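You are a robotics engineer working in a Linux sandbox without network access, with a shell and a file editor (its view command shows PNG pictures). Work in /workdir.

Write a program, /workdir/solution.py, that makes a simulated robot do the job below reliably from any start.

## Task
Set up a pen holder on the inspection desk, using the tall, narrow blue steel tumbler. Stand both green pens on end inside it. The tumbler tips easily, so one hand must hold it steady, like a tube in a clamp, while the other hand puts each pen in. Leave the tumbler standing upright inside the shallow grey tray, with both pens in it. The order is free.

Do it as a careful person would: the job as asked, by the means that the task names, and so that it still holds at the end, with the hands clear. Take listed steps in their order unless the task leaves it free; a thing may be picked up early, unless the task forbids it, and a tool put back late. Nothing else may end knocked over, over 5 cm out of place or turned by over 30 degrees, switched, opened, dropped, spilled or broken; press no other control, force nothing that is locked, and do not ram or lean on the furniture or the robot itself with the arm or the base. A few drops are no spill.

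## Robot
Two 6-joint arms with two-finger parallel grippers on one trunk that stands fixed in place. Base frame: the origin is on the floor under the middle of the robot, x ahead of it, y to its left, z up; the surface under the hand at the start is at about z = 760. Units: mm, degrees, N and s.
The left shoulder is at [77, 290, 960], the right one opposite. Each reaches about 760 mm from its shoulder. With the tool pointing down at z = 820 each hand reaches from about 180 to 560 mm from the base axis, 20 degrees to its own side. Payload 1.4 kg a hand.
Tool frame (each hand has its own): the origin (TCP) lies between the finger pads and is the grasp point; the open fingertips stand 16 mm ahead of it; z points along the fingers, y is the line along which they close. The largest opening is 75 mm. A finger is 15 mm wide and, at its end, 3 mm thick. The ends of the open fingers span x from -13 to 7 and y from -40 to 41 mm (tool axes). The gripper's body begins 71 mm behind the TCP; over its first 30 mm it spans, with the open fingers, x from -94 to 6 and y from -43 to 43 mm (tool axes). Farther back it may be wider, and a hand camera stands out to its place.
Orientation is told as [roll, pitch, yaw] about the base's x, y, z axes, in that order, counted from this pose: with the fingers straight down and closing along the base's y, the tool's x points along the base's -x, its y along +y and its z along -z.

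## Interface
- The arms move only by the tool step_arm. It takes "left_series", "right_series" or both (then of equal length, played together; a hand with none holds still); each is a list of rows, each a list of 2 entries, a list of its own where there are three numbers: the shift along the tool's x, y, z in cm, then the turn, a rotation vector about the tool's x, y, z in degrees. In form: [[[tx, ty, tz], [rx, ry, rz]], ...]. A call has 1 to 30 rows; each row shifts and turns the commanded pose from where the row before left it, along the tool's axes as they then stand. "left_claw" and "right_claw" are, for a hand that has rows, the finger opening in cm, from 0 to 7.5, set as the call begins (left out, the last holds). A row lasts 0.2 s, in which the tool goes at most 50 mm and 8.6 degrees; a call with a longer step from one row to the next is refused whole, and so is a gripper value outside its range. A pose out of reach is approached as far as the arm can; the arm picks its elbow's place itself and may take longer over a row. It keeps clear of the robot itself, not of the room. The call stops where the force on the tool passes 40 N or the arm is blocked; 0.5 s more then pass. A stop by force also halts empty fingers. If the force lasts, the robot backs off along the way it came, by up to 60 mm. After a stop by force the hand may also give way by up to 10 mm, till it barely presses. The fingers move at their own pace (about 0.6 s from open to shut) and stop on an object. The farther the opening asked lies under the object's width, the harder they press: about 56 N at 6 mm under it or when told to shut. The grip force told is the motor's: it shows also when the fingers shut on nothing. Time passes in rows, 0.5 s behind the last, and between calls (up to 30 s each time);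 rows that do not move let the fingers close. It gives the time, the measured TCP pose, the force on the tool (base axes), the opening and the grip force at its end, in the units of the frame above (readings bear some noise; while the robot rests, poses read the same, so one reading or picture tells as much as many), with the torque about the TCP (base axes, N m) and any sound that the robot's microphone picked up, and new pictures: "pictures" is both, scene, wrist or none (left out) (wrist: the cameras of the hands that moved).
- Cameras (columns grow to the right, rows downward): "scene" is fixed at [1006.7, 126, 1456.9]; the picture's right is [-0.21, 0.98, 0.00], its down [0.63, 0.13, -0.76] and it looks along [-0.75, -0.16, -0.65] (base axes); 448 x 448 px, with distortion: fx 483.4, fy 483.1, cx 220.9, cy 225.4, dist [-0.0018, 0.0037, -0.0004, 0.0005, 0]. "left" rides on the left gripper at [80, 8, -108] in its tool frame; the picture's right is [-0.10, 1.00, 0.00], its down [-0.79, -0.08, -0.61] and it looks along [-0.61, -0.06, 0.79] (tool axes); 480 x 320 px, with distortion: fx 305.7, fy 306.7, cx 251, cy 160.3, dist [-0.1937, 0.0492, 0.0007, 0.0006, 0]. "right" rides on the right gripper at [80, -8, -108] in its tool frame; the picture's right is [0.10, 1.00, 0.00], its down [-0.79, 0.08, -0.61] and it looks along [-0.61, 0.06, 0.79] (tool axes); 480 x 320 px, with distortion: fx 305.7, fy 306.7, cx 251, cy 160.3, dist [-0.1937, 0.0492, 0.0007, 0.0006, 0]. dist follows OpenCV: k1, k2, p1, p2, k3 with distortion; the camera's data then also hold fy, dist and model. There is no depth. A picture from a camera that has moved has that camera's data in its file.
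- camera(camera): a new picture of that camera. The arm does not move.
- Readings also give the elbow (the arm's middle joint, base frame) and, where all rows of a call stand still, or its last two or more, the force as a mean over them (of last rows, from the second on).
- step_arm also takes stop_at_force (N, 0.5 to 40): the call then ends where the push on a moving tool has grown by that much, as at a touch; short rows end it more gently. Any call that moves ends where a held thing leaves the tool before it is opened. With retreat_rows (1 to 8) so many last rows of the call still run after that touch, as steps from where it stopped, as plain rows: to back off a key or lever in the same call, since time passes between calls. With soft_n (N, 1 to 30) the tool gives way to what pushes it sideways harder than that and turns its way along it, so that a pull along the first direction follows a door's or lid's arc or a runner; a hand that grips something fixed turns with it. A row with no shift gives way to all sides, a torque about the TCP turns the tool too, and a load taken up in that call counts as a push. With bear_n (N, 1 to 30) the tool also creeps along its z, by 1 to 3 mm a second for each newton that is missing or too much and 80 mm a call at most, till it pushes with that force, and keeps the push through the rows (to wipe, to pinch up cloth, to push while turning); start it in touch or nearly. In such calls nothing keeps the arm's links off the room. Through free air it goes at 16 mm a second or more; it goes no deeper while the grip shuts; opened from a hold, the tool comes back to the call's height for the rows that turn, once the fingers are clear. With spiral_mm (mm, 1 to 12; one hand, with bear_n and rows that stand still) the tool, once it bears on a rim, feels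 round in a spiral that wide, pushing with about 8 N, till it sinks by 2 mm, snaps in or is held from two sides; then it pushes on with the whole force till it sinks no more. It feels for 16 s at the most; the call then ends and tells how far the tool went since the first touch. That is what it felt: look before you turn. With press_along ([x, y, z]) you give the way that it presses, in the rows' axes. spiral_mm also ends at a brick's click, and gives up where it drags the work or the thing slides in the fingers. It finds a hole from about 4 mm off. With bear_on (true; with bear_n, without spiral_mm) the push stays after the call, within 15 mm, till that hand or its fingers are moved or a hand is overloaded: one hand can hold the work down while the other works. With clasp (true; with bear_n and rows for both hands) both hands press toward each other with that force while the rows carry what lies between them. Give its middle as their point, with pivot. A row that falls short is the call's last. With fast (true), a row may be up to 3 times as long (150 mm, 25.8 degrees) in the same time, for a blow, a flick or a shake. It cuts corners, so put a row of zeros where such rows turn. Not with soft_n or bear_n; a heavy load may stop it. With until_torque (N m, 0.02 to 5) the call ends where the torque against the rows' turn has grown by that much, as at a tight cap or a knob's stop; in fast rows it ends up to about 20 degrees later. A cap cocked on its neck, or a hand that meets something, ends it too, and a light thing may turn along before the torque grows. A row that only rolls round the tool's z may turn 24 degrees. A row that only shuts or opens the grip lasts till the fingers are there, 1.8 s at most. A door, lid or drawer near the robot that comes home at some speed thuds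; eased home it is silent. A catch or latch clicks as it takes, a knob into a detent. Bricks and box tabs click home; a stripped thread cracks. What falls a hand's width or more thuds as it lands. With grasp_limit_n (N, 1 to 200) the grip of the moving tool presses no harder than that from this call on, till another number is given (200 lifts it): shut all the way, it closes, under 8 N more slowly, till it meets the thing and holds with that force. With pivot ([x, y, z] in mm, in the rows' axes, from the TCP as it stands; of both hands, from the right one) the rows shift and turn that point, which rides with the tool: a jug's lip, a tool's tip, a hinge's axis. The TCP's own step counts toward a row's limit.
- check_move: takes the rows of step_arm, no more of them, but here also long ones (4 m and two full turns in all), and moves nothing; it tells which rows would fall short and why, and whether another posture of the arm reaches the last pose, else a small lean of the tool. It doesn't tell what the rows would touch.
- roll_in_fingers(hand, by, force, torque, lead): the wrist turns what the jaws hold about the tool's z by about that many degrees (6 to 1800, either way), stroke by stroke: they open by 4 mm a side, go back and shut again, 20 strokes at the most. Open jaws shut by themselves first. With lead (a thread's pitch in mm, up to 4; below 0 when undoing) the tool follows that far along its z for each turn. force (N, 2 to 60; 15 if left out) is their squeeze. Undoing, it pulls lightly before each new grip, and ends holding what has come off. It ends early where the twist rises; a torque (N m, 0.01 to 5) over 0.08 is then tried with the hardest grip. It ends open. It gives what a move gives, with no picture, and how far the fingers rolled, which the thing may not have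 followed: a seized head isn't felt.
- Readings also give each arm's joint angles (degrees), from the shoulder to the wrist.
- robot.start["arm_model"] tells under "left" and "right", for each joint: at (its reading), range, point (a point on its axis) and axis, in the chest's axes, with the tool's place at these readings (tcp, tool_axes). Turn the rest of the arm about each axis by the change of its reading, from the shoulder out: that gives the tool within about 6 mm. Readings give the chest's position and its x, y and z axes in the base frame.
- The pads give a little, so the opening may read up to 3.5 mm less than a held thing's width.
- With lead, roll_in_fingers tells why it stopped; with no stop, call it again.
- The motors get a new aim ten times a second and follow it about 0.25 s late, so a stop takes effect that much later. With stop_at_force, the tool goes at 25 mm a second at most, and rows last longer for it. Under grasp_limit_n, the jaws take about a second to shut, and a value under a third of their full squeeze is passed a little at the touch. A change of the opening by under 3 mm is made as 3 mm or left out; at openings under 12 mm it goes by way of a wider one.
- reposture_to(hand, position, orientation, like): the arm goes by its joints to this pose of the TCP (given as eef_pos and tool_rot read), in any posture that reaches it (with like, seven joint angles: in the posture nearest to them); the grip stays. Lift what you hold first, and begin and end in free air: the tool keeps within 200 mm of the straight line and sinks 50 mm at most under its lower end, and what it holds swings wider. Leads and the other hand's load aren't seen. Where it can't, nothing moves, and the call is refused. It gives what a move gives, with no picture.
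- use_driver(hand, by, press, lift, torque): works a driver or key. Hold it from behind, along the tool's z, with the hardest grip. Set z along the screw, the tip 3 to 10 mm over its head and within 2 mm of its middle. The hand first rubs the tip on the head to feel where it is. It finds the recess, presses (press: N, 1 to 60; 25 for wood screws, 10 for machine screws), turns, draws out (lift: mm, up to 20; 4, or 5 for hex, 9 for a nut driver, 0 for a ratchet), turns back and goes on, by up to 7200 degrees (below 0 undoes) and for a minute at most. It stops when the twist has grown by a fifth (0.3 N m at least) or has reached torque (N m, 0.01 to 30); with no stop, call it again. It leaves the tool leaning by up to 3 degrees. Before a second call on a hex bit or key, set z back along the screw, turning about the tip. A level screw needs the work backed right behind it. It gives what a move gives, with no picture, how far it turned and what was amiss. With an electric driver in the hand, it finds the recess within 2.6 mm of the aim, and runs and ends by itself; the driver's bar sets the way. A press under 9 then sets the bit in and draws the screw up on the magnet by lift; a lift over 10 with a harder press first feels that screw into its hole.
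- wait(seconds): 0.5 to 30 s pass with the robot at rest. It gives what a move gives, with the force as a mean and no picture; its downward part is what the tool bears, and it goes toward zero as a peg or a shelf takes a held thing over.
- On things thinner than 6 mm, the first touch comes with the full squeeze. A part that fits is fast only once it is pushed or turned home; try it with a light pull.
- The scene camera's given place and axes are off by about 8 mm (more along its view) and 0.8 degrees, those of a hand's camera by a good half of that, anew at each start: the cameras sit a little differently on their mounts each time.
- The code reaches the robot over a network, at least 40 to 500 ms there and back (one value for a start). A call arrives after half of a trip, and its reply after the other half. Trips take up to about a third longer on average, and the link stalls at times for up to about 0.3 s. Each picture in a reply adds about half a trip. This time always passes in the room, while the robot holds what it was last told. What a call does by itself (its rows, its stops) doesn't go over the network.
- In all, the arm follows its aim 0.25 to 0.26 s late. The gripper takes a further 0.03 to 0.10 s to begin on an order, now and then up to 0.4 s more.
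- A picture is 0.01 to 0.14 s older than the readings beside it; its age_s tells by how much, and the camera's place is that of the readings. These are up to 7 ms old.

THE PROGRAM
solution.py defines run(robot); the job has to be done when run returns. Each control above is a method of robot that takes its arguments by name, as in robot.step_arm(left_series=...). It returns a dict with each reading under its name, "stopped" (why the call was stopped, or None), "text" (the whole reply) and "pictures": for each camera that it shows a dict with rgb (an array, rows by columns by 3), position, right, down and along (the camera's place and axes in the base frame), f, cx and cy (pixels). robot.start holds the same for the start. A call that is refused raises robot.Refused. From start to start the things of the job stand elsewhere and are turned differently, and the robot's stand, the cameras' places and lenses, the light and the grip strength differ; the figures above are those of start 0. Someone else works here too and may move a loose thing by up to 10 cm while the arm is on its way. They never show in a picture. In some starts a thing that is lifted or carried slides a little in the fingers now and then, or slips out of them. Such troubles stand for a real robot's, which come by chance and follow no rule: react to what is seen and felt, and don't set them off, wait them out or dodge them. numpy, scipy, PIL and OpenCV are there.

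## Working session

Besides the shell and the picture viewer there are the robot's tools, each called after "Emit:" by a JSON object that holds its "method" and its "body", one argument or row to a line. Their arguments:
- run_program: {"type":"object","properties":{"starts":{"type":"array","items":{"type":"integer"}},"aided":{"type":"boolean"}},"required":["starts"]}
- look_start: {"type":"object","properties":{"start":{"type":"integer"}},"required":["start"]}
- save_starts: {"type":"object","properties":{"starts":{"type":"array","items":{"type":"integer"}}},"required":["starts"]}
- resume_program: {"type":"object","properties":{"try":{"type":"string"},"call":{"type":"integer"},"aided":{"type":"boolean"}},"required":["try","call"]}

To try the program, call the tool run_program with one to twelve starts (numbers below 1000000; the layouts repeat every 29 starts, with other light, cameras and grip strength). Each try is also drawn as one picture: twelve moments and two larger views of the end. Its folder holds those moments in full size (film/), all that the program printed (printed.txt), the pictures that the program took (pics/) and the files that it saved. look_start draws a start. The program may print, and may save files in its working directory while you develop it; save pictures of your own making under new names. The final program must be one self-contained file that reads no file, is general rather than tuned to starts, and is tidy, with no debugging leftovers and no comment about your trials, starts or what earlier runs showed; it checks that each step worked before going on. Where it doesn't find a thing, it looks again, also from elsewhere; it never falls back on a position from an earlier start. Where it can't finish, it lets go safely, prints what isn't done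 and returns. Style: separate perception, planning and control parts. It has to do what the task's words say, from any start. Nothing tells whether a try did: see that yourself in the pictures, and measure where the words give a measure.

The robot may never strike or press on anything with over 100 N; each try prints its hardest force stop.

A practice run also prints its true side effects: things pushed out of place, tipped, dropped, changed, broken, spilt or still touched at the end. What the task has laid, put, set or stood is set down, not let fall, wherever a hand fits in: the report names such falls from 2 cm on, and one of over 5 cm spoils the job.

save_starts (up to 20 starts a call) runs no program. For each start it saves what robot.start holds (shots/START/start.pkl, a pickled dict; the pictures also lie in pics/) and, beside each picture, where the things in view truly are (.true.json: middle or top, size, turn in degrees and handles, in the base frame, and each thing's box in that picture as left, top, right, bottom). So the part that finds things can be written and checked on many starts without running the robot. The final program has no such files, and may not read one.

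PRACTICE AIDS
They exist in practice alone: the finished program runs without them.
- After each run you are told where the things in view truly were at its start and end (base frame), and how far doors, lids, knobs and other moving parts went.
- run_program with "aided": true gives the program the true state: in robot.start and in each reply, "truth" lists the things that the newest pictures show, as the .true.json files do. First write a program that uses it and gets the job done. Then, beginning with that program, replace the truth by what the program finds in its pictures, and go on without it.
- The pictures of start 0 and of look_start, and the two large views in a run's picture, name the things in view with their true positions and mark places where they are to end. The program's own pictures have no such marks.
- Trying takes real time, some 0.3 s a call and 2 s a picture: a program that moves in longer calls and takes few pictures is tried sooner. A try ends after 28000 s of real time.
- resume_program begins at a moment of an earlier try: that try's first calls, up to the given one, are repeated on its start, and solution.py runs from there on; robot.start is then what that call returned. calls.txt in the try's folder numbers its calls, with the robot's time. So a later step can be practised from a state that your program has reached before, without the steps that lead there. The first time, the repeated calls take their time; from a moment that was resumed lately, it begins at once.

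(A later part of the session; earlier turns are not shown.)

```bash
cd /workdir && cat src/c_planning.py
```

```text
# ======================================================================================
# Planning
# ======================================================================================

Posture = namedtuple("Posture", "joints opening")
Band = namedtuple("Band", "front back right")
Plan = namedtuple("Plan", "score joints choice")


def box_gap(points, low, high):
    beyond = np.maximum(low - points, points - high)
    return norm(np.maximum(beyond, 0), axis=-1) + np.minimum(beyond.max(-1), 0)


def cylinder_gap(points, radius, height):
    flat = np.stack([norm(points[..., :2], axis=-1), points[..., Z]], -1)
    return box_gap(flat, [-radius, 0], [radius, height])


def load_spheres(shape, grip):
    """Spheres in the tool frame that cover a held thing; grip is its pose in the tool frame."""
    if shape is Pen:
        centres, radius = Pen.AXIS, Pen.RADIUS
    else:
        centres, radius = np.outer(np.linspace(Tumbler.RADIUS, 145, 4), [0, 0, 1]), Tumbler.RADIUS
    return np.c_[transform(grip, centres), np.full(len(centres), radius)]


def between(start, end, shares):
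    """Poses on the straight way from start to end."""
    change = difference(end, start)
    return np.array([nudge(start, share * change) for share in shares])


def widened(band, tumbler, tray, pens):
    """The band, grown to take in the desk under these things."""
    front, back, right = band
    extents = [(pen @ shift(Pen.BALANCE), 15, Pen.AXIS - [Pen.BALANCE, 0, 0]) for pen in pens]
    extents += [(tumbler, 30, Tumbler.RADIUS * np.r_[np.eye(3), -np.eye(3)]), (tray, 60, Tray.rectangle(Tray.OUTER)[0])]
    for pose, supported, points in extents:
        if pose is not None:
            front, right = min(front, pose[X, 3] - supported), min(right, pose[Y, 3] - 130)
            back = max(back, transform(pose, points)[:, X].max())
    return Band(front, back, right)


class Room(namedtuple("Room", "arms errors postures tumbler tray pens band")):
    """A snapshot of all that an arm has to keep clear of. The band is the strip of desk known to be
    free of other things."""

    def holding(self, hand, joints, opening):
        return self._replace(postures={**self.postures, hand: Posture(joints, opening)})

    def without(self, name):
        return self._replace(pens={other: pen for other, pen in self.pens.items() if other != name},
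                             tumbler=None if name == "tumbler" else self.tumbler)

    def desk_gap(self, points):
        """How far points on the desk lie from the things on it."""
        gaps = [np.full(points.shape[:-1], 1e3)]
        for pose, low, high in [(self.tray, -Tray.OUTER, Tray.OUTER)] + [
                (pen, [Pen.BUTTON, -Pen.RADIUS], [Pen.TIP, Pen.RADIUS]) for pen in self.pens.values()]:
            if pose is not None:
                gaps.append(box_gap(transform(inv(pose), points)[..., :2], low, high))
        if self.tumbler is not None:
            gaps.append(norm((points - position(self.tumbler))[..., :2], axis=-1) - Tumbler.RADIUS)
        return np.min(gaps, 0)

    def slack(self, hand, joints):
        arm = self.arms[hand]
        return np.minimum(arm.slack(joints - self.errors[hand]), arm.slack(joints) + 6)

    def clearance(self, hand, joints, opening, load=None, touching=()):
        """Smallest gap round the arm for each set of joint angles. The fingers and the load may touch
        the obstacles named in touching."""
        joints = np.nan_to_num(joints)
        arm = self.arms[hand]
        centres, radii = arm.spheres(joints, opening)
        in_hand = np.arange(len(radii)) < len(hand_spheres(opening))
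        may_touch = np.arange(len(radii)) < 4 * len(FINGER)
        if load is not None:
            centres = np.concatenate([centres, transform(arm.tool(joints), load[:, :3])], -2)
            radii = np.r_[radii, load[:, 3]]
            in_hand, may_touch = (np.r_[mask, np.ones(len(load), bool)] for mask in (in_hand, may_touch))
        height, beyond = centres[..., Z] - DESK, centres[..., X] - self.band.back - 15
        gaps = {"desk": height,
                "back": np.where(beyond > 0, (height - beyond) / 1.2, 1e3),
                "beam": box_gap(centres, [-150, -400, 790], [135, 400, 895]),
                "pole": norm(centres[..., :2], axis=-1) - 45,
                "shoulder": np.where(in_hand, cylinder_gap(centres - arm.base + [0, 0, 70], 60, 130), 1e3)}
        if self.tumbler is not None:
            gaps["tumbler"] = cylinder_gap(transform(inv(self.tumbler), centres), Tumbler.RADIUS, Tumbler.HEIGHT)
        if self.tray is not None:
            gaps["tray"] = box_gap(transform(inv(self.tray), centres), [*-Tray.OUTER, 0], [*Tray.OUTER, Tray.HEIGHT])
        for name, pen in self.pens.items():
            gaps[name] = box_gap(transform(inv(pen), centres), [Pen.BUTTON, -5, -5], [Pen.TIP, 5, 5])
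        other = HANDS[hand == "left"]
        others, sizes = self.arms[other].spheres(*self.postures[other])
        squares = np.sum(centres ** 2, -1)[..., None] + np.sum(others ** 2, -1) - 2 * centres @ others.T
        gaps["arm"] = (np.sqrt(np.maximum(squares, 0)) - sizes).min(-1) - 8
        return np.min([np.where(may_touch & (name in touching), 1e3, gap - radii).min(-1)
                       for name, gap in gaps.items()], 0)

    def headroom(self, hand, load=None):
        """How far the hand has to rise straight up to be well clear of everything."""
        joints, opening = self.postures[hand]
        heights = np.arange(0, 181, 20.0)
        raised = self.arms[hand].joints(shift(z=heights) @ self.arms[hand].tool(joints))
        gaps = np.where(self.slack(hand, raised) > -3, self.clearance(hand, raised, opening, load), -99)
        return heights[np.argmax(np.minimum(gaps, 45) - heights / 12)]

    def route(self, hand, goal, opening, load=None):
        """Joint angles along a short way to goal that keeps clear of everything; None if there is none."""
        start = self.postures[hand].joints
        ends = self.clearance(hand, np.array([start, goal]), opening, load)
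        share = np.linspace(0, 1, 31)[:, None]
        chance = np.random.default_rng(0)
        bends = np.r_[np.zeros((1, 2, 6)), chance.normal(size=(500, 2, 6)) * np.geomspace(6, 70, 500)[:, None, None]]
        bends[:, 1] = 0.7 * bends[:, 0] + 0.6 * bends[:, 1]
        limits = Arm.LIMITS + self.errors[hand][:, None] + [3, -3]
        best, best_excess = None, -15
        for batch in np.array_split(bends, 25):
            inner = np.clip(start + np.array([[1 / 3], [2 / 3]]) * (goal - start) + batch, *limits.T)
            paths = ((1 - share) ** 3 * start + 3 * (1 - share) ** 2 * share * inner[:, :1]
                     + 3 * (1 - share) * share ** 2 * inner[:, 1:] + share ** 3 * goal)
            tips = position(self.arms[hand].tool(paths))
            wanted = np.minimum(35, np.minimum(ends[0] - 1 + 0.15 * norm(tips - tips[:, :1], axis=-1),
                                               ends[1] - 1 + 0.15 * norm(tips - tips[:, -1:], axis=-1)))
            gaps = self.clearance(hand, paths, opening, load)
            excess = np.where((gaps > np.minimum(wanted, 8)).all(1), (gaps - wanted).min(1), -99)
            if (excess >= 0).any():
                return paths[np.argmax(excess >= 0)]
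            if excess.max() > best_excess:
                best, best_excess = paths[np.argmax(excess)], excess.max()
        return best


def rank(room, hand, poses, opening, cost=0.0, load=None, touching=(), least_gap=8.0):
    """Joint angles and scores of candidates, each a stack of tool poses. The score is the room in the
    joints and round the arm, less a cost; minus infinity where the candidate is not feasible."""
    joints = room.arms[hand].joints(poses)
    slack = room.slack(hand, joints).min(-1)
    gap, reached = np.full(len(poses), -99.0), np.flatnonzero((slack > 3) & np.isfinite(cost))
    for batch in np.array_split(reached, len(reached) // 200 + 1):
        gap[batch] = room.clearance(hand, joints[batch], opening, load, touching).min(-1)
    return joints, np.where(gap > least_gap, -60 / np.maximum(slack, 1) - 120 / np.maximum(gap, 1) - cost, -np.inf)


def best_plan(choices, joints, scores):
    """The best of ranked candidates; None if none is feasible."""
    best = np.argmax(scores)
    return Plan(scores[best], joints[best], [values[best] for values in choices]) if np.isfinite(scores[best]) else None


def plan_view(room, hand, target, opening, depression, azimuth=range(-120, 121, 15)):
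    """A posture, above the tumbler's rim, from which the hand's camera sees a point beyond the fingers."""
    azimuth, depression, distance = grid(azimuth, depression, (240, 290, 350, 430))
    eyes = target - distance[:, None] * (turn(Z, azimuth) @ turn(Y, depression))[:, :3, X]
    poses = shift(*eyes.T) @ facing(azimuth, depression + 27) @ shift(*-HAND_CAMERA)
    travel = np.nan_to_num(np.abs(room.arms[hand].joints(poses) - room.postures[hand].joints).max(-1))
    cost = np.where(poses[:, Z, 3] < DESK + Tumbler.HEIGHT + 35, np.inf, travel / 15 + distance / 60)
    return best_plan([azimuth], *rank(room, hand, poses[:, None], opening, cost, least_gap=25))


# ---- The right hand takes a pen by its button end, leaning so that the fingertips can follow it into
# ---- the tumbler. A pen that lies badly for this is first laid down elsewhere.

PEN_ALONG, PEN_DIP, PEN_OPENING, PEN_HOVER, PEN_LIFT = -35.0, 123.0, 36.0, 55.0, 25.0


def pen_grasp(along=PEN_ALONG, way=1, dip=PEN_DIP, roll=0.0):
    """Tool pose in the pen's frame: the TCP over x = along, the camera's side towards way * x, the
    fingertips on the desk."""
    tool = turn(X, roll) @ facing(90 + 90 * np.asarray(way), dip)
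    tips = transform(tool, hand_spheres(2 * Pen.RADIUS)[:FINGERTIP_SPHERES, :3])
    aside = np.sin(np.radians(roll)) * (FINGER[0, 0] * np.sin(np.radians(dip)) - Pen.RADIUS)
    return shift(along, -aside, -Pen.RADIUS - tips[..., Z].min(-1)) @ tool


def rank_picks(room, name, poses, cost):
    """Rank grasps, given as tool poses, with the hovering pose over each."""
    cost = np.where(poses[:, X, 3] < room.band.front + 5, np.inf, cost)
    stages = shift(z=np.array([PEN_HOVER, 0])) @ poses[:, None]
    return rank(room.without(name), "right", stages, PEN_OPENING, cost, touching=("desk",))


def plan_pick(room, name):
    """A grasp from which the pen can go straight into the tumbler."""
    dip, roll = grid([PEN_DIP, PEN_DIP - 6], [-7, 0, 7])
    grasps = pen_grasp(dip=dip, roll=roll)
    return best_plan([grasps], *rank_picks(room, name, room.pens[name] @ grasps, (PEN_DIP - dip) / 2 + abs(roll) / 3))


def rank_relay_grasps(room, name):
    along, way, dip, roll = grid(Pen.BALANCE + np.array([-40, 0, 35]), [1, -1], [52, 64, 77, 90, 105], [-12, -6, 0, 6, 12])
    grasps = pen_grasp(along, way, dip, roll)
    cost = abs(along - Pen.BALANCE) / 15 + abs(dip - 90) / 30 + (roll / 6) ** 2
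    return (grasps, *rank_picks(room, name, room.pens[name] @ grasps, cost))


def plan_relay(room, name):
    """A grasp, and a place to lay the pen down from which it is easy to pick for the tumbler."""
    pen, others, band = room.pens[name], room.without(name), room.band
    x, y, yaw = grid(np.linspace(band.front + 35, band.back - 35, 6), np.arange(band.right, -60, 40), np.arange(0, 360, 20))
    places = shift(x, y, pen[Z, 3]) @ turn(Z, yaw) @ shift(-Pen.BALANCE)
    axes = transform(places, Pen.AXIS)
    free = (others.desk_gap(axes) > 35) & (axes[..., X] > band.front + 15) & (axes[..., X] < band.back)
    moves = difference(places, pen)
    cost = np.where(free.all(1), norm(moves[:, :3], axis=1) / 60 + abs(moves[:, 5]) / 60, np.inf)
    _, worth = rank_picks(room, name, places @ pen_grasp(), cost)
    good = np.argsort(-worth)[:60]
    ways = np.array([between(pen, place, np.linspace(0, 1, 7)) for place in places[good]])
    ways = np.concatenate([shift(z=PEN_LIFT) @ ways, ways[:, -1:], shift(z=PEN_HOVER) @ ways[:, -1:]], 1)
    grasps, joints, scores = rank_relay_grasps(room, name)
    plans = []
    for k in np.argsort(-scores)[:16]:
        _, totals = rank(others, "right", ways @ grasps[k], PEN_OPENING, -scores[k] - 2 * worth[good],
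                         load_spheres(Pen, inv(grasps[k])), ("desk",))
        best = np.argmax(totals)
        if np.isfinite(totals[best]):
            plans.append(Plan(totals[best], joints[k], [grasps[k], places[good[best]]]))
    return max(plans, key=lambda plan: plan.score, default=None)


Insertion = namedtuple("Insertion", "beside raised over entering entered home")


def insertion(tumbler, grip, azimuth):
    """Tool poses that take a held pen, tip first, down into the tumbler. They are laid out by the
    fingertips' corner: how far it is short of the axis, how high over the rim, and the pen's tilt."""
    corner = transform(inv(grip), [[FINGER_EDGE, 0, FINGER[0, 0]]])[0, X]
    length = Pen.TIP - corner
    stages = [(100, 25, 0), (100, length + 22, 0), (0, length + 22, 0), (0, length - 25, 0), (0, 25, 5), (-6, -22, 12)]
    mouth = shift(*position(tumbler @ shift(z=Tumbler.HEIGHT))) @ turn(Z, azimuth)
    return Insertion(*[mouth @ shift(-short, 0, height) @ turn(Y, 90 + tilt) @ turn(X, 180) @ shift(-corner) @ inv(grip)
                       for short, height, tilt in stages])


def plan_insertion(room, grip):
    azimuth = np.arange(-15, 136, 5.0)
    poses = np.stack(insertion(room.tumbler, grip, azimuth), 1)
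    return best_plan([azimuth], *rank(room, "right", poses, 2 * Pen.RADIUS, load=load_spheres(Pen, grip),
                                      touching=("tumbler",)))


# ---- The left hand holds the tumbler from the side, just under its shoulder.

WIDE, CLAMPED = 75.0, 66.0
STANDOFFS = (120.0, 62.0, 34.0, 0.0)
LOW_LIFT, HIGH_LIFT = 20.0, Tray.HEIGHT + 20


def standing(foot, azimuth):
    """The tumbler's pose with its x axis pointing the way the left hand's fingers do."""
    return shift(*np.moveaxis(foot, -1, 0)) @ turn(Z, azimuth)


def side_grasp(standoff=0.0):
    """Tool pose in the tumbler's frame; on the way there it is higher and steeper the farther off it is."""
    far = np.maximum(np.asarray(standoff) - STANDOFFS[1], 0)
    return shift(4 - standoff, 0, 129 + 0.12 * standoff + 0.6 * far) @ facing(0, 12 + 0.45 * far)


def plan_clamp(room):
    azimuth = np.arange(-115, 31, 5.0)
    poses = standing(position(room.tumbler), azimuth)[:, None] @ side_grasp(np.array(STANDOFFS))
    return best_plan([azimuth], *rank(room, "left", poses, WIDE, abs(azimuth + 85) / 8, touching=("tumbler",)))


def rank_carries(room, start, feet, azimuth, cost, last):
    """Rank places to carry the tumbler to; last is a further tool pose in its frame that must be reached."""
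    share = np.linspace(0, 1, 5)
    ways = standing(position(start) + share[:, None] * (feet - position(start))[:, None] + [0, 0, HIGH_LIFT],
                    heading(start) + share * (azimuth - heading(start))[:, None])
    goals = standing(feet, azimuth)
    poses = np.concatenate([ways @ side_grasp(), goals[:, None] @ np.array([last, side_grasp()])], 1)
    cost = cost + abs(azimuth - heading(start)) / 40
    return (goals, *rank(room.without("tumbler"), "left", poses, CLAMPED, cost))


def rate_work(room):
    """How well the right hand can get at the pens and the tumbler's mouth; minus infinity if it cannot."""
    plan = plan_insertion(room, inv(pen_grasp()))
    if plan is None:
        return -np.inf
    picks = [plan_pick(room, name) for name in room.pens]
    return plan.score + sum(max(-99 if pick is None else pick.score, rank_relay_grasps(room, name)[2].max() - 8, -60)
                            for name, pick in zip(room.pens, picks))


def plan_workplace(room, start):
    """A better place for the left hand to hold the tumbler while it is filled; None if it is best left."""
    band = room.band
    x, y, azimuth = grid(np.linspace(band.front + 40, band.back - 40, 7), np.arange(-140, 200, 30), [-105, -90, -75, -60])
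    x, y = (np.r_[values, np.full(4, value)] for values, value in ((x, start[X, 3]), (y, start[Y, 3])))
    azimuth = np.r_[azimuth, azimuth[:4]]
    feet = np.stack(np.broadcast_arrays(x, y, DESK), -1)
    cost = np.where(room.without("tumbler").desk_gap(feet) > Tumbler.RADIUS + 20,
                    6 + norm(feet - position(start), axis=1) / 50, np.inf)
    goals, joints, scores = rank_carries(room, start, feet, azimuth, cost, side_grasp())
    slack = np.clip(room.slack("left", room.postures["left"].joints), 1, None)
    best, best_score = None, rate_work(room) - 60 / slack - 6
    crowding = sum(np.maximum(200 - norm(feet - position(pen), axis=1), 0) / 10 for pen in room.pens.values())
    for k in np.argsort(crowding - scores)[:60]:
        if scores[k] - 8 - 5 * len(room.pens) > best_score:
            score = scores[k] + rate_work(room._replace(tumbler=goals[k]).holding("left", joints[k, -1], CLAMPED))
            if score > best_score:
                best, best_score = goals[k], score
    return best


def plan_delivery(room, start):
    """Where the tumbler is to stand, in the tray's frame, with room for the hand to draw back."""
    along, azimuth = grid([-28, -14, 0, 14, 28], np.arange(-115, 46, 5.0))
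    feet = transform(room.tray, np.stack(np.broadcast_arrays(along, 0, Tray.FLOOR), -1))
    goals, joints, scores = rank_carries(room, start, feet, azimuth, abs(along) / 6, side_grasp(STANDOFFS[1]))
    return best_plan([inv(room.tray) @ goals], joints, scores)


def low_stretch(room, start, goal):
    """How far towards goal the tumbler can go just over the desk: the pose there, short of the tray."""
    poses = between(start, goal, np.linspace(0, 1, 41))
    near = room._replace(tumbler=None, pens={}).desk_gap(position(poses)) < Tumbler.RADIUS + 30
    pose = poses[max(np.argmax(near) - 1, 0) if near.any() else -1]
    return shift(z=DESK + LOW_LIFT - pose[Z, 3]) @ pose, not near.any()


def in_tray(tray, tumbler):
    return bool((abs(position(inv(tray) @ tumbler)[:2]) < Tray.INNER - Tumbler.RADIUS + 8).all())
```

```bash
cd /workdir && cat src/d_control.py
```

```text
# ======================================================================================
# Control
# ======================================================================================

class Setback(Exception):
    """A step did not work out."""


class Body:
    """Moves the arms and keeps the latest readings. Poses given and returned are true poses: the readings
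    corrected by the believed joint errors."""

    def __init__(self, robot):
        self.robot = robot
        self.arms = {hand: Arm(hand, robot.start["chest position"]) for hand in HANDS}
        self.belief = Belief(self.arms)
        self.take_in(robot.start)
        self.aims = {hand: self.read_pose(hand) for hand in HANDS}

    def take_in(self, reading):
        self.reading = reading
        for hand in HANDS:
            joints = self.arms[hand].joints(self.read_pose(hand))
            told = np.delete(reading[hand + "_joint angles"], 2)
            self.belief.read_joints[hand] = joints if np.abs(joints - told).max() < 2 else told

    def read_pose(self, hand):
        pose = shift(*self.reading[hand + "_eef_pos"])
        pose[:3, :3] = Rotation.from_euler("xyz", self.reading[hand + "_tool_rot"], degrees=True).as_matrix()
        return pose @ turn(Y, 180)

    def tool(self, hand):
        return self.belief.tool(hand)

    def opening(self, hand):
        return self.reading[hand + "_grip_width"]

    def step(self, hand, aims, opening=None, **options):
        """Play aims for the readings as rows."""
        if opening is not None:
            options[hand + "_claw"] = opening / 10
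        before, aims = self.belief.read_joints[hand], np.array(aims)
        steps = difference(inv(np.r_[[self.aims[hand]], aims[:-1]]) @ aims, np.eye(4))
        options[hand + "_series"] = [[(step[:3] / 10).tolist(), step[3:].tolist()] for step in steps]
        try:
            self.take_in(self.robot.step_arm(**options))
        except self.robot.Refused as refusal:
            raise Setback(f"a move was refused: {refusal}") from None
        cut_short = self.reading["stopped"] or any("out of reach" in key for key in self.reading)
        self.aims[hand] = self.read_pose(hand) if cut_short or "bear_n" in options else aims[-1]
        moved = np.sqrt(min(1, 0.03 + np.abs(self.belief.read_joints[hand] - before).max() / 60))
        self.belief.loosen_joints(hand, 2.5 * moved, 0.7 * moved)
        if self.reading["stopped"]:
            raise Setback(self.reading["stopped"])

    def follow(self, hand, path, pace=30.0, **options):
        """Move along true joint angles, easing in and out, at up to pace mm a row."""
        arm = self.arms[hand]
        path = np.r_[[self.belief.joints(hand)], path] - self.belief.error(hand)
        poses = arm.tool(path)
        steps = difference(poses[1:], poses[:-1])
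        lengths = np.maximum(norm(steps[:, :3], axis=1) / pace, norm(steps[:, 3:], axis=1) / min(6, pace / 3))
        ends = np.r_[0, np.cumsum(lengths + 1e-6)]
        speeds = np.ones(int(ends[-1]) + 2)
        speeds[[0, -1]] = 0.5
        marks = np.cumsum(speeds) / speeds.sum() * ends[-1]
        lead = difference(self.aims[hand], poses[0])
        aims = [nudge(pose, lead) for pose in arm.tool(np.stack([np.interp(marks, ends, q) for q in path.T], -1))]
        aims.append(aims[-1])
        for first in range(0, len(aims), 30):
            self.step(hand, aims[first:first + 30], **options)
        if norm(position(self.read_pose(hand)) - position(poses[-1])) > 35:
            raise Setback(f"the {hand} hand did not arrive")

    def slide(self, hand, target, pace=15.0, **options):
        """Move the tool straight to a pose."""
        path = self.arms[hand].joints(between(self.tool(hand), target, np.linspace(0.1, 1, 10)))
        if np.isnan(path).any():
            raise Setback(f"the {hand} hand cannot reach")
        self.follow(hand, path, pace, **options)

    def settle(self, hand, target, mm=2.0, tries=4, **options):
        """Move straight to a pose and work the soft joints closer to it; gives the distance left."""
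        for attempt in range(tries + 1):
            error = difference(target, self.tool(hand))
            print("      settle", error)  #dbg
            if attempt == tries or (norm(error[:3]) < mm and norm(error[3:]) < 0.7 * mm):
                return norm(error[:3])
            self.slide(hand, nudge(self.tool(hand), error * (1 if attempt < 2 else 0.7)), **options)

    def grip(self, hand, opening, rows=4, **options):
        self.step(hand, [self.aims[hand]] * rows, opening, **options)

    def press_down(self, hand, force, rows, **options):
        down = -self.tool(hand)[Z, :3]
        self.step(hand, [self.aims[hand]] * rows, bear_n=force, press_along=down.tolist(), **options)

    def touch_down(self, hand, height, force=3):
        """Sink until the hand or its load meets something, which is expected with the TCP at this height;
        gives how much higher it was."""
        for _ in range(4):
            before = self.tool(hand)[Z, 3]
            self.press_down(hand, force, 7)
            now = self.tool(hand)[Z, 3]
            if before - now < 4 or now < height - 14:
                break
        print("      touched", now - height)  #dbg
        return now - height


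View = namedtuple("View", "picture camera")


class Eyes:
    """Takes pictures and keeps the belief up to date with what they show."""

    def __init__(self, body):
        self.body, self.belief = body, body.belief
        self.told_mounts, self.mounts, self.pointing = {}, {}, {}
        for hand in HANDS:
            picture = Picture(body.robot.start["pictures"][hand])
            self.told_mounts[hand] = inv(body.read_pose(hand)) @ picture.pose
            self.mounts[hand], share = calibrate_mount(picture, self.told_mounts[hand], body.opening(hand))
            print("  mount", hand, difference(self.mounts[hand], self.told_mounts[hand]), share)  #dbg

    def view(self, source, data=None):
        """A picture, and a function that gives its camera's true pose for a state of the belief."""
        body, belief = self.body, self.belief
        picture = Picture(data or body.robot.camera(camera=source)["pictures"][source])
        if source == "scene":
            def camera(state=None):
                return nudge(picture.pose, belief.error("scene", state))
        else:
            picture.hide_own_hand(inv(self.mounts[source]), body.opening(source))

            def camera(state=None):
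                return belief.tool(source, state) @ self.mounts[source]
        for hand in HANDS:
            if hand != source:
                centres, radii = body.arms[hand].spheres(belief.joints(hand), body.opening(hand))
                picture.hide_spheres(transform(inv(camera()), centres), radii)
        return View(picture, camera)

    def fuse(self, view, name, shape, match):
        """Take in a match, turned by its shape's symmetry to agree with the believed pose."""
        angle = heading(inv(view.camera() @ match.pose) @ self.belief.pose(name))
        spin = turn(Z, angle if shape is Tumbler else 180 * round(angle / 180))
        match = match._replace(pose=match.pose @ spin, points=transform(inv(spin), match.points))
        return self.belief.fuse(name, *view, match, 25)

    def adopt(self, view, name, shape, match):
        """Begin anew on a thing that rests where a match shows it."""
        seen = view.camera() @ match.pose
        height, tray = DESK + shape.REST, self.belief.pose("tray")
        if shape is Tumbler and tray is not None and in_tray(tray, seen):
            height += Tray.FLOOR
        sight = position(seen) - position(view.camera())
        x, y, _ = position(seen) + sight * np.clip((height - seen[Z, 3]) / sight[Z], -0.1, 0.1)
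        pose = shift(x, y, height) @ turn(Z, heading(seen))
        return shape.is_whole(match) and self.belief.adopt(name, pose, shape.SPREAD, *view, match)

    def track(self, view, name, shape, offsets=(np.eye(4),)):
        """Confirm a thing near where it is believed to be."""
        guesses = self.belief.pose(name) @ np.array(offsets)
        return any(self.fuse(view, name, shape, match)
                   for match in best_matches(view.picture, shape, view.camera(), guesses)[:1])

    def find(self, view, name, shape):
        """Look for the tumbler or the tray: first where it is believed to be, then all over the desk."""
        known = self.belief.knows(name)
        if known and self.track(view, name, shape):
            return True
        if name in self.belief.carriers:
            return False
        for match in best_matches(view.picture, shape, view.camera(), shape.guesses(view.picture, view.camera())):
            if (known and self.fuse(view, name, shape, match)) or self.adopt(view, name, shape, match):
                return True
        self.forget_if_gone(view, name, shape)
        return False

    def forget_if_gone(self, view, name, shape):
        if self.belief.knows(name) and shape.is_gone(view.picture, inv(view.camera()) @ self.belief.pose(name)):
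            print("      gone", name)  #dbg
            self.belief.forget(name)

    def hide_tumbler(self, view):
        if self.belief.knows("tumbler"):
            pose = inv(view.camera()) @ self.belief.pose("tumbler")
            points = transform(pose, Tumbler.outline(position(inv(pose)))[0])
            if len(points) and points[:, Z].min() > 20:
                view.picture.hide(points, points[:, Z].mean())

    def find_pens(self, view, names):
        """Match the pens that lie on the desk in a picture to these names; gives the names that were seen."""
        picture, belief, seen, strangers = view.picture, self.belief, [], []

        def nearest_unseen(match):
            place = position(view.camera() @ match.pose)
            return min(((norm(position(belief.pose(name)) - place) if belief.knows(name) else np.inf, name)
                        for name in names if name not in seen), default=(np.inf, None))

        guesses = Pen.guesses(picture, view.camera()) + [belief.pose(name) for name in names if belief.knows(name)]
        for match in best_matches(picture, Pen, view.camera(), guesses):
            distance, name = nearest_unseen(match)
            if distance < 60 and self.fuse(view, name, Pen, match):
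                seen.append(name)
            else:
                strangers.append(match)
        for name in names:
            if name not in seen:
                self.forget_if_gone(view, name, Pen)
        for match in strangers:
            distance, name = nearest_unseen(match)
            unknown = [other for other in names if not belief.knows(other)]
            if distance > 30 and unknown:
                distance, name = 0, unknown[0]
            if distance < 130 and self.adopt(view, name, Pen, match):
                seen.append(name)
                self.pointing[name] = 0
        for name in seen:
            self.pointing[name] += Pen.pointing(picture, inv(view.camera()) @ belief.pose(name))
            print("      pointing", name, round(self.pointing[name], 2))  #dbg
            if self.pointing[name] < 0:
                belief.anchors[name] = belief.anchors[name] @ turn(Z, 180)
            self.pointing[name] = min(abs(self.pointing[name]), 0.3)
        return seen
```

```bash
cd /workdir && cat src/e_task.py && cat dev/harness.py && cat dev/rp.py
```

```text
class Job:
    """The steps of the job. Each checks its own outcome and raises Setback where it failed."""

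    PARK = np.array([-15, 0, 95, 60, 90, 0.0])

    def __init__(self, robot):
        self.body = Body(robot)
        self.eyes, self.belief = Eyes(self.body), self.body.belief
        self.loose = list(PENS)
        self.clamped = False
        self.band = Band(np.inf, -np.inf, np.inf)
        for source in ("scene",) + HANDS:
            self.survey(source, robot.start["pictures"][source])

    # ---- Looking

    def lying(self):
        return [name for name in self.loose if name not in self.belief.carriers]

    def survey(self, source, data=None):
        """Look for all things in one picture; gives the names of those seen."""
        view, seen = self.eyes.view(source, data), []
        if self.eyes.track(view, "tumbler", Tumbler) if self.clamped else self.eyes.find(view, "tumbler", Tumbler):
            seen.append("tumbler")
        self.eyes.hide_tumbler(view)
        if self.eyes.find(view, "tray", Tray):
            seen.append("tray")
        return seen + self.eyes.find_pens(view, self.lying())

    def search(self, names):
        """Look from one place after another until all these things have been seen afresh."""
        missing = set(names) - set(self.survey("scene"))
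        for hand, y in (("right", -200), ("left", 250), ("right", 50), ("left", 0), ("right", -400), ("right", 250)):
            if missing and not (hand == "left" and self.clamped):
                room = self.room()
                target = np.array([np.clip((room.band.front + room.band.back) / 2, 350, 550), y, DESK])
                plan = plan_view(room, hand, target, WIDE, (40, 55, 70))
                if plan is not None:
                    self.go(hand, plan.joints[0], WIDE)
                    missing -= set(self.survey(hand) + self.survey("scene"))
        return not missing

    def room(self):
        belief = self.belief
        tumbler = None if "tumbler" in belief.carriers else belief.pose("tumbler")
        pens = {name: belief.pose(name) for name in self.lying() if belief.knows(name)}
        self.band = widened(self.band, tumbler, belief.pose("tray"), pens.values())
        postures = {hand: Posture(belief.joints(hand), self.body.opening(hand)) for hand in HANDS}
        return Room(self.body.arms, {hand: belief.error(hand) for hand in HANDS}, postures, tumbler,
                    belief.pose("tray"), pens, self.band if np.isfinite(self.band.back) else Band(250, 650, -400))

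    # ---- Getting about

    def go(self, hand, joints, opening, load=None):
        """Move through free air to a posture; with a load the grip stays as it is."""
        path = self.room().route(hand, joints, opening, load)
        if path is None:
            raise Setback(f"there is no clear way for the {hand} arm")
        self.body.follow(hand, path[1:], opening=opening if load is None else None)

    def park(self, hand):
        if np.abs(self.belief.joints(hand) - self.PARK).max() > 10:
            self.go(hand, self.PARK, PEN_OPENING)

    def rise(self, hand, mm):
        self.body.slide(hand, shift(z=mm) @ self.body.tool(hand))

    def holds(self, hand, width):
        return abs(self.body.opening(hand) - width) < 5

    # ---- The tumbler

    def clamp(self):
        """Close the left hand round the standing tumbler."""
        body, belief = self.body, self.belief
        self.park("right")
        plan = require(plan_clamp(self.room()), "the left hand cannot get round the tumbler")
        middle = position(belief.pose("tumbler")) + [0, 0, 100]
        lookout = plan_view(self.room(), "left", middle, WIDE, (30, 40, 50), plan.choice[0] + np.arange(-30, 31, 10))
        if lookout is not None:
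            self.go("left", lookout.joints[0], WIDE)
            require("tumbler" in self.survey("left"), "the left hand does not see the tumbler")
            plan = require(plan_clamp(self.room()), "the left hand cannot get round the tumbler")
        self.go("left", plan.joints[0], WIDE)

        def target(standoff):
            return standing(position(belief.pose("tumbler")), plan.choice[0]) @ side_grasp(standoff)

        for standoff, tolerance in zip(STANDOFFS, (15, 5, 2.5)):
            for _ in range(3):
                body.settle("left", target(standoff), tolerance / 2)
                belief.loosen("tumbler", (2, 2, 0, 0, 0, 0))
                require(self.eyes.find(self.eyes.view("left"), "tumbler", Tumbler), "the tumbler is out of sight")
                offset = norm(position(target(standoff)) - position(body.tool("left")))
                require(offset < 20 + tolerance, "the tumbler has been moved")
                if offset < tolerance:
                    break
        require(body.settle("left", target(0), tries=2, pace=8) < 8, "the left hand is held up")
        view = self.eyes.view("left")
        require(not Tumbler.is_gone(view.picture, inv(view.camera()) @ belief.pose("tumbler")), "the tumbler is gone")
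        body.grip("left", 0, 6, grasp_limit_n=12)
        require(self.holds("left", CLAMPED), "the left hand missed the tumbler")
        body.grip("left", 0, 2, grasp_limit_n=200)
        belief.loosen("tumbler", (2, 2, 0, 0.7, 0.7, 0))
        self.clamped = True

    def held_pose(self):
        """The clamped tumbler's pose, upright and turned with the hand."""
        return standing(position(self.belief.pose("tumbler")), heading(self.body.tool("left"), Z))

    def bring(self, pose, mm=3.0):
        """Move the carried tumbler to a pose."""
        self.body.settle("left", pose @ inv(self.belief.grip("tumbler")), mm, 3, pace=12)
        require(self.holds("left", CLAMPED), "the tumbler has slipped from the fingers")

    def carry(self, goal):
        """Carry the tumbler low over the desk, higher over the tray's rim, and stand it at goal()."""
        belief = self.belief
        if "tumbler" not in belief.carriers:
            belief.put("tumbler", self.held_pose(), (2, 2, 2, 1, 1, 1), "left")
        start = self.held_pose()
        halt, all_the_way = low_stretch(self.room(), start, goal())
        if start[Z, 3] < DESK + LOW_LIFT:
            self.bring(shift(z=DESK + LOW_LIFT - start[Z, 3]) @ start, 5)
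        self.bring(shift(z=max(start[Z, 3] - halt[Z, 3], 0)) @ halt, 5)
        if not all_the_way:
            self.bring(shift(z=DESK + HIGH_LIFT - halt[Z, 3]) @ halt)
        for _ in range(4):
            belief.loosen("tumbler", (3, 3, 3, 1.5, 1.5, 1.5))
            self.survey("scene")
            above = shift(z=DESK + (LOW_LIFT if all_the_way else HIGH_LIFT) - goal()[Z, 3]) @ goal()
            if norm(difference(above, belief.pose("tumbler"))[:3]) < 6:
                break
            self.bring(shift(z=above[Z, 3] - belief.pose("tumbler")[Z, 3]) @ self.held_pose(), 4)
            self.bring(above)
        self.stand(goal())

    def stand(self, pose):
        """Lower the carried tumbler until it stands."""
        body, belief = self.body, self.belief
        self.bring(shift(z=10) @ pose)
        height = body.touch_down("left", (pose @ inv(belief.grip("tumbler")))[Z, 3])
        require(height < 15, "the tumbler came down on something")
        x, y, _ = position(belief.pose("tumbler"))
        belief.put("tumbler", shift(x, y, pose[Z, 3]), (5, 5, 0.5, 1, 1, 0.1))

    def unclamp(self):
        """Open the left hand and draw it back from the tumbler."""
        body = self.body
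        body.grip("left", WIDE)
        self.clamped = False
        tool = body.tool("left")
        away = turn(Z, heading(tool, Z)) @ [-1, 0, 0.15, 0]
        body.slide("left", shift(*(70 * away[:3])) @ tool, pace=8)

    def deliver(self):
        """Stand the filled tumbler in the tray and let go."""
        self.park("right")
        self.search(["tray"])
        require(self.belief.knows("tray"), "the tray was not found")
        self.park("right")
        plan = require(plan_delivery(self.room(), self.held_pose()), "the tray is out of reach")
        self.carry(lambda: self.belief.pose("tray") @ plan.choice[0])
        self.unclamp()
        self.park("left")

    # ---- The pens

    def pick(self, name, hover, grasp):
        """Close the right hand on a lying pen; grasp is the tool pose in the pen's frame."""
        body, belief = self.body, self.belief
        self.go("right", hover, PEN_OPENING)

        def look(height):
            """How far the hand is from its place over the pen, in the pen's frame."""
            belief.loosen(name, (2, 2, 0, 0, 0, 1.5))
            view = self.eyes.view("right")
            self.eyes.hide_tumbler(view)
            require(name in self.eyes.find_pens(view, self.lying()), "the pen is not where it was")
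            offset = difference(inv(belief.pose(name)) @ body.tool("right"), shift(z=height) @ grasp)
            print("      offset", height, offset)  #dbg
            require(norm(offset[:2]) < 30 and norm(offset[3:]) < 15, "the pen has been moved")
            return offset

        for height, tolerance in ((PEN_HOVER, 12), (20, 5)):
            for _ in range(3):
                body.settle("right", shift(z=height) @ belief.pose(name) @ grasp, tolerance / 2, 3)
                if norm(look(height)[:2]) < tolerance:
                    break
        body.settle("right", shift(z=9) @ belief.pose(name) @ grasp, 1.5, 3)
        require(body.touch_down("right", (belief.pose(name) @ grasp)[Z, 3]) < 9, "the fingers came down on something")
        require(norm(look(0)[:2]) < 8, "the fingers came down beside their place")
        along = position(inv(belief.pose(name)) @ body.tool("right"))[X] - grasp[X, 3]
        body.press_down("right", 2, 7, opening=0, grasp_limit_n=22)
        require(self.holds("right", 10), "the fingers missed the pen")
        belief.put(name, body.tool("right") @ inv(shift(along) @ grasp), (3, 1, 3, 1, 2, 1), "right")

    def lift_pen(self, mm):
        self.rise("right", mm)
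        require(self.holds("right", 10), "the pen has slipped from the fingers")

    def lay_down(self, name, place):
        """Move the held pen just over the desk to a place, and let go of it there."""
        body, belief = self.body, self.belief
        tool = inv(belief.grip(name))
        way = between(belief.pose(name), shift(z=PEN_LIFT) @ place, np.linspace(0.05, 1, 20)) @ tool
        body.follow("right", body.arms["right"].joints(way), 18)
        body.settle("right", shift(z=10) @ place @ tool, 3, 2)
        body.touch_down("right", (place @ tool)[Z, 3], 2)
        body.grip("right", PEN_OPENING)
        self.let_lie(name)
        self.rise("right", PEN_HOVER + 10)

    def let_lie(self, name):
        pen = self.belief.pose(name)
        self.belief.put(name, shift(*position(pen)[:2], DESK + Pen.REST) @ turn(Z, heading(pen)), (8, 8, 0.5, 0.1, 0.1, 6))

    def fetch(self):
        """Take up a pen for the tumbler, or else move a pen or the tumbler so that this can be done."""
        room = self.room()
        workplace = plan_workplace(room, self.held_pose()) if rate_work(room) < -20 * (1 + len(room.pens)) else None
        if workplace is not None:
            self.park("right")
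            self.carry(lambda: workplace)
            return
        picks = [(plan, name) for name in room.pens for plan in [plan_pick(room, name)] if plan is not None]
        plan, name = max(picks, key=lambda pair: pair[0].score, default=(None, None))
        if plan is None or plan.score < -18:
            relays = [(plan, name) for name in room.pens for plan in [plan_relay(room, name)] if plan is not None]
            if relays:
                plan, name = max(relays, key=lambda pair: pair[0].score)
                print("  relay", name, plan.score, position(room.pens[name]), position(plan.choice[1]), heading(plan.choice[1]))  #dbg
                self.pick(name, plan.joints[0], plan.choice[0])
                self.lift_pen(PEN_LIFT)
                self.lay_down(name, plan.choice[1])
                return
        require(plan, "no pen is within reach")
        print("  pick", name, plan.score, position(room.pens[name]), heading(room.pens[name]))  #dbg
        self.pick(name, plan.joints[0], plan.choice[0])
        self.lift_pen(PEN_HOVER)

    def check_pen(self, name, sources):
        """See how the held pen sits in the fingers and where the tumbler is."""
        self.belief.loosen(name, (3, 0.3, 3, 0.5, 4, 0.5))
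        slips = shift(*grid([0], [0], [-9, 0, 9])) [:, None] @ turn(Y, np.array([0, -9, 9]))
        for source in sources:
            view = self.eyes.view(source)
            self.eyes.track(view, "tumbler", Tumbler)
            seen = self.eyes.track(view, name, Pen, slips.reshape(-1, 4, 4))
            print("      in hand", source, seen, difference(self.belief.grip(name), inv(pen_grasp())))  #dbg
        require(self.holds("right", 10), "the pen has slipped from the fingers")

    def insert(self, name):
        """Lower the held pen into the clamped tumbler as far as the fingers go, and let go of it."""
        body, belief = self.body, self.belief
        plan = require(plan_insertion(self.room(), belief.grip(name)), "the tumbler's mouth is out of reach")

        def stages():
            return insertion(belief.pose("tumbler"), belief.grip(name), plan.choice[0])

        self.go("right", plan.joints[0], 2 * Pen.RADIUS, load_spheres(Pen, belief.grip(name)))
        self.check_pen(name, ("right", "scene"))
        body.slide("right", stages().raised, 20)
        body.settle("right", stages().over, 3, 3)
        self.check_pen(name, ("scene",))
        body.settle("right", stages().over, 3, 3)
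        require(self.holds("left", CLAMPED), "the left hand has lost the tumbler")
        body.settle("right", stages().entering, 5, 1, pace=10)
        require(body.settle("right", stages().entered, 3, 3, pace=12) < 10, "the pen does not go in")
        self.check_pen(name, ("right", "scene"))
        body.settle("right", shift(z=30) @ stages().home, 1.5, 3, pace=8)
        self.check_pen(name, ("right",))
        body.settle("right", shift(z=20) @ stages().home, 1.5, 3, pace=8)
        depth = body.settle("right", stages().home, 2, 2, pace=6)
        print("      home", difference(stages().home, body.tool("right")))  #dbg
        self.eyes.view("scene")  #dbg
        self.eyes.view("right")  #dbg
        require(depth < 12 and self.holds("right", 10), "the fingers do not go into the tumbler")
        body.grip("right", 18)
        self.loose.remove(name)
        belief.forget(name)
        self.rise("right", 70)
        self.eyes.view("right")  #dbg

    # ---- The whole job

    def advance(self):
        """Do the next step; True once the job is done."""
        belief = self.belief
        held = [name for name in self.loose if name in belief.carriers]
        if held:
            self.insert(held[0])
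        elif not belief.knows("tumbler"):
            require(self.search(["tumbler"]), "the tumbler was not found")
        elif self.loose and not any(belief.knows(name) for name in self.loose):
            require(self.search(self.loose[:1]), "a pen was not found")
        elif self.clamped:
            self.fetch() if self.loose else self.deliver()
        elif self.loose or not self.delivered():
            self.clamp()
        else:
            return True
        return False

    def delivered(self):
        return self.search(["tumbler", "tray"]) and in_tray(self.belief.pose("tray"), self.belief.pose("tumbler"))

    def recover(self):
        """After a setback: note what the hands still hold, get them clear, and look again."""
        body, belief = self.body, self.belief
        for name in self.loose:
            if name in belief.carriers and not self.holds("right", 10):
                belief.forget(name)
        if self.clamped and not self.holds("left", CLAMPED):
            self.clamped = False
            belief.put("tumbler", shift(*position(belief.pose("tumbler"))[:2], DESK), (15, 15, 4, 0.1, 0.1, 0.1))
        held = [name for name in self.loose if name in belief.carriers]
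        load = load_spheres(Pen, belief.grip(held[0])) if held else None
        self.rise("right", self.room().headroom("right", load))
        if not self.clamped and self.room().clearance("left", belief.joints("left"), WIDE) < 15:
            self.unclamp()
        self.survey("scene")


def require(outcome, trouble):
    if not outcome:
        raise Setback(trouble)
    return outcome


def run(robot):
    job = Job(robot)
    for _ in range(10):
        try:
            while not job.advance():
                pass
            print("Done: both pens stand in the tumbler, and the tumbler stands in the tray.")
            return
        except Setback as trouble:
            print("Setback:", trouble)
            job.recover()
    print("Not done")
import pickle, time as _time, builtins as _b, traceback as _tb
np.set_printoptions(precision=1,suppress=True,linewidth=220,legacy='1.25')
_trace=open('trace.txt','w',buffering=1)
def print(*a,**k):
    _b.print(*a,**k,file=_trace)
    if a and isinstance(a[0],str) and not a[0].startswith(' '): _b.print(f'[{_rec.n()}]',*a,**k)
class Recorder:
    def __init__(s,robot): s.r=robot;s.start=robot.start;s.Refused=robot.Refused;s.log=[('start',{},robot.start)];s.states={}
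    def n(s): return len(s.log)-1
    def __getattr__(s,name):
        def call(**kw):
            r=getattr(s.r,name)(**kw);s.log.append((name,kw,r))
            if name=='step_arm':
                h='left' if 'left_series' in kw else 'right'
                ex={k:v for k,v in r.items() if not k.startswith(('left_','right_','chest','text','pictures','truth','stopped in')) and 'joints allow' not in k and k!='t' and v is not None}
                print(f"    #{s.n()} {h[0]} n{len(kw[h+'_series'])}",{k:v for k,v in kw.items() if 'series' not in k and k!='press_along'} or '','t',r['t'],r[h+'_eef_pos'],'F',r.get(h+'_mean force',r[h+'_wrist_force']),'w',r[h+'_grip_width'],r[h+'_finger_force'],ex or '')
            else:
                tr=[(t['name'][-5:],*[round(v) for v in t['centre']],round(t['yaw']),t['tilt']) for t in r.get('truth',[]) if t['name'] in('pen','steel tumbler','sample tray') and 'centre' in t]
                print(f"    #{s.n()} {name}",*kw.values(),*tr)
            return r
        return call
_view=Eyes.view
def _v(self,source,data=None):
    import copy
    v=_view(self,source,data);b=self.belief
    _rec.states[(_rec.n(),source)]=copy.deepcopy(dict(mean=b.mean,cov=b.cov,anchors=b.anchors,carriers=b.carriers,read_joints=b.read_joints,mounts=self.mounts,pointing=self.pointing,reading={k:x for k,x in self.body.reading.items() if k not in('pictures','truth')}))
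    return v
Eyes.view=_v
_run=run
def run(robot):
    global _rec
    _rec=Recorder(robot)
    try: _run(_rec)
    finally:
        pickle.dump(_rec.log,open('log.pkl','wb'));pickle.dump(_rec.states,open('states.pkl','wb'));print('cpu',round(_time.process_time()))
# replay: rp.py RUN cols scale call... ; draws believed (red) and matched (yellow) outlines
exec(open('/workdir/dev/lib.py').read())
import copy
_C={}
def load(run):
    if run not in _C:
        _C.clear();_C[run]=(pickle.load(open(f'/workdir/runs/{run}/log.pkl','rb')),pickle.load(open(f'/workdir/runs/{run}/states.pkl','rb')))
    return _C[run]
def restore(run,i,src=None):
    L,S=load(run);src=src or L[i][1]['camera'];st=copy.deepcopy(S[(i,src)])
    class R: start=L[0][2]
    body=Body(R);b=body.belief;body.reading=st['reading']
    for k in('mean','cov','anchors','carriers','read_joints'): setattr(b,k,st[k])
    eyes=Eyes.__new__(Eyes);eyes.body=body;eyes.belief=b;eyes.mounts=st['mounts'];eyes.pointing=st['pointing']
    data=L[i][2]['pictures'][src]
    return eyes,eyes.view(src,data),data
SH={'tumbler':Tumbler,'tray':Tray,'pen 1':Pen,'pen 2':Pen}
def draw(run,i,sc=1,names=None,src=None):
    eyes,v,data=restore(run,i,src);b=eyes.belief
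    im=cv2.resize((255*(data['rgb'][...,::-1]/255.)**0.7).astype(np.uint8),None,fx=sc,fy=sc,interpolation=cv2.INTER_CUBIC)
    pt=lambda u:tuple(((u+.5)*sc-.5).round().astype(int).tolist());pic=v.picture;r=1
    for n in list(b.anchors):
        if names and not any(k in n for k in names): continue
        sh=SH[n];P=inv(v.camera())@b.pose(n);pts=transform(P,sh.outline(position(inv(P)))[0])
        for u,s in zip(pic.pixels(pts),pic.shows(pts)): cv2.circle(im,pt(u),r if s else 0,(0,0,255),-1)
        m=fit_shape(pic,sh,P)
        if m is not None:
            print(i,n,'share %.2f/%d merit %.2f'%(m.share,m.count,sh.merit(pic,m)),difference(v.camera()@m.pose,b.pose(n)))
            for u in m.pixels: cv2.circle(im,pt(u),r,(0,255,255),-1)
    return im
if __name__=='__main__':
    run=sys.argv[1];sc=float(sys.argv[3]);ids=[int(a) for a in sys.argv[4:] if a.isdigit()];names=[a for a in sys.argv[4:] if not a.isdigit()]
    mont([draw(run,i,sc,names) for i in ids],'/workdir/pics/m1.png',int(sys.argv[2]),1.0,ids)
```

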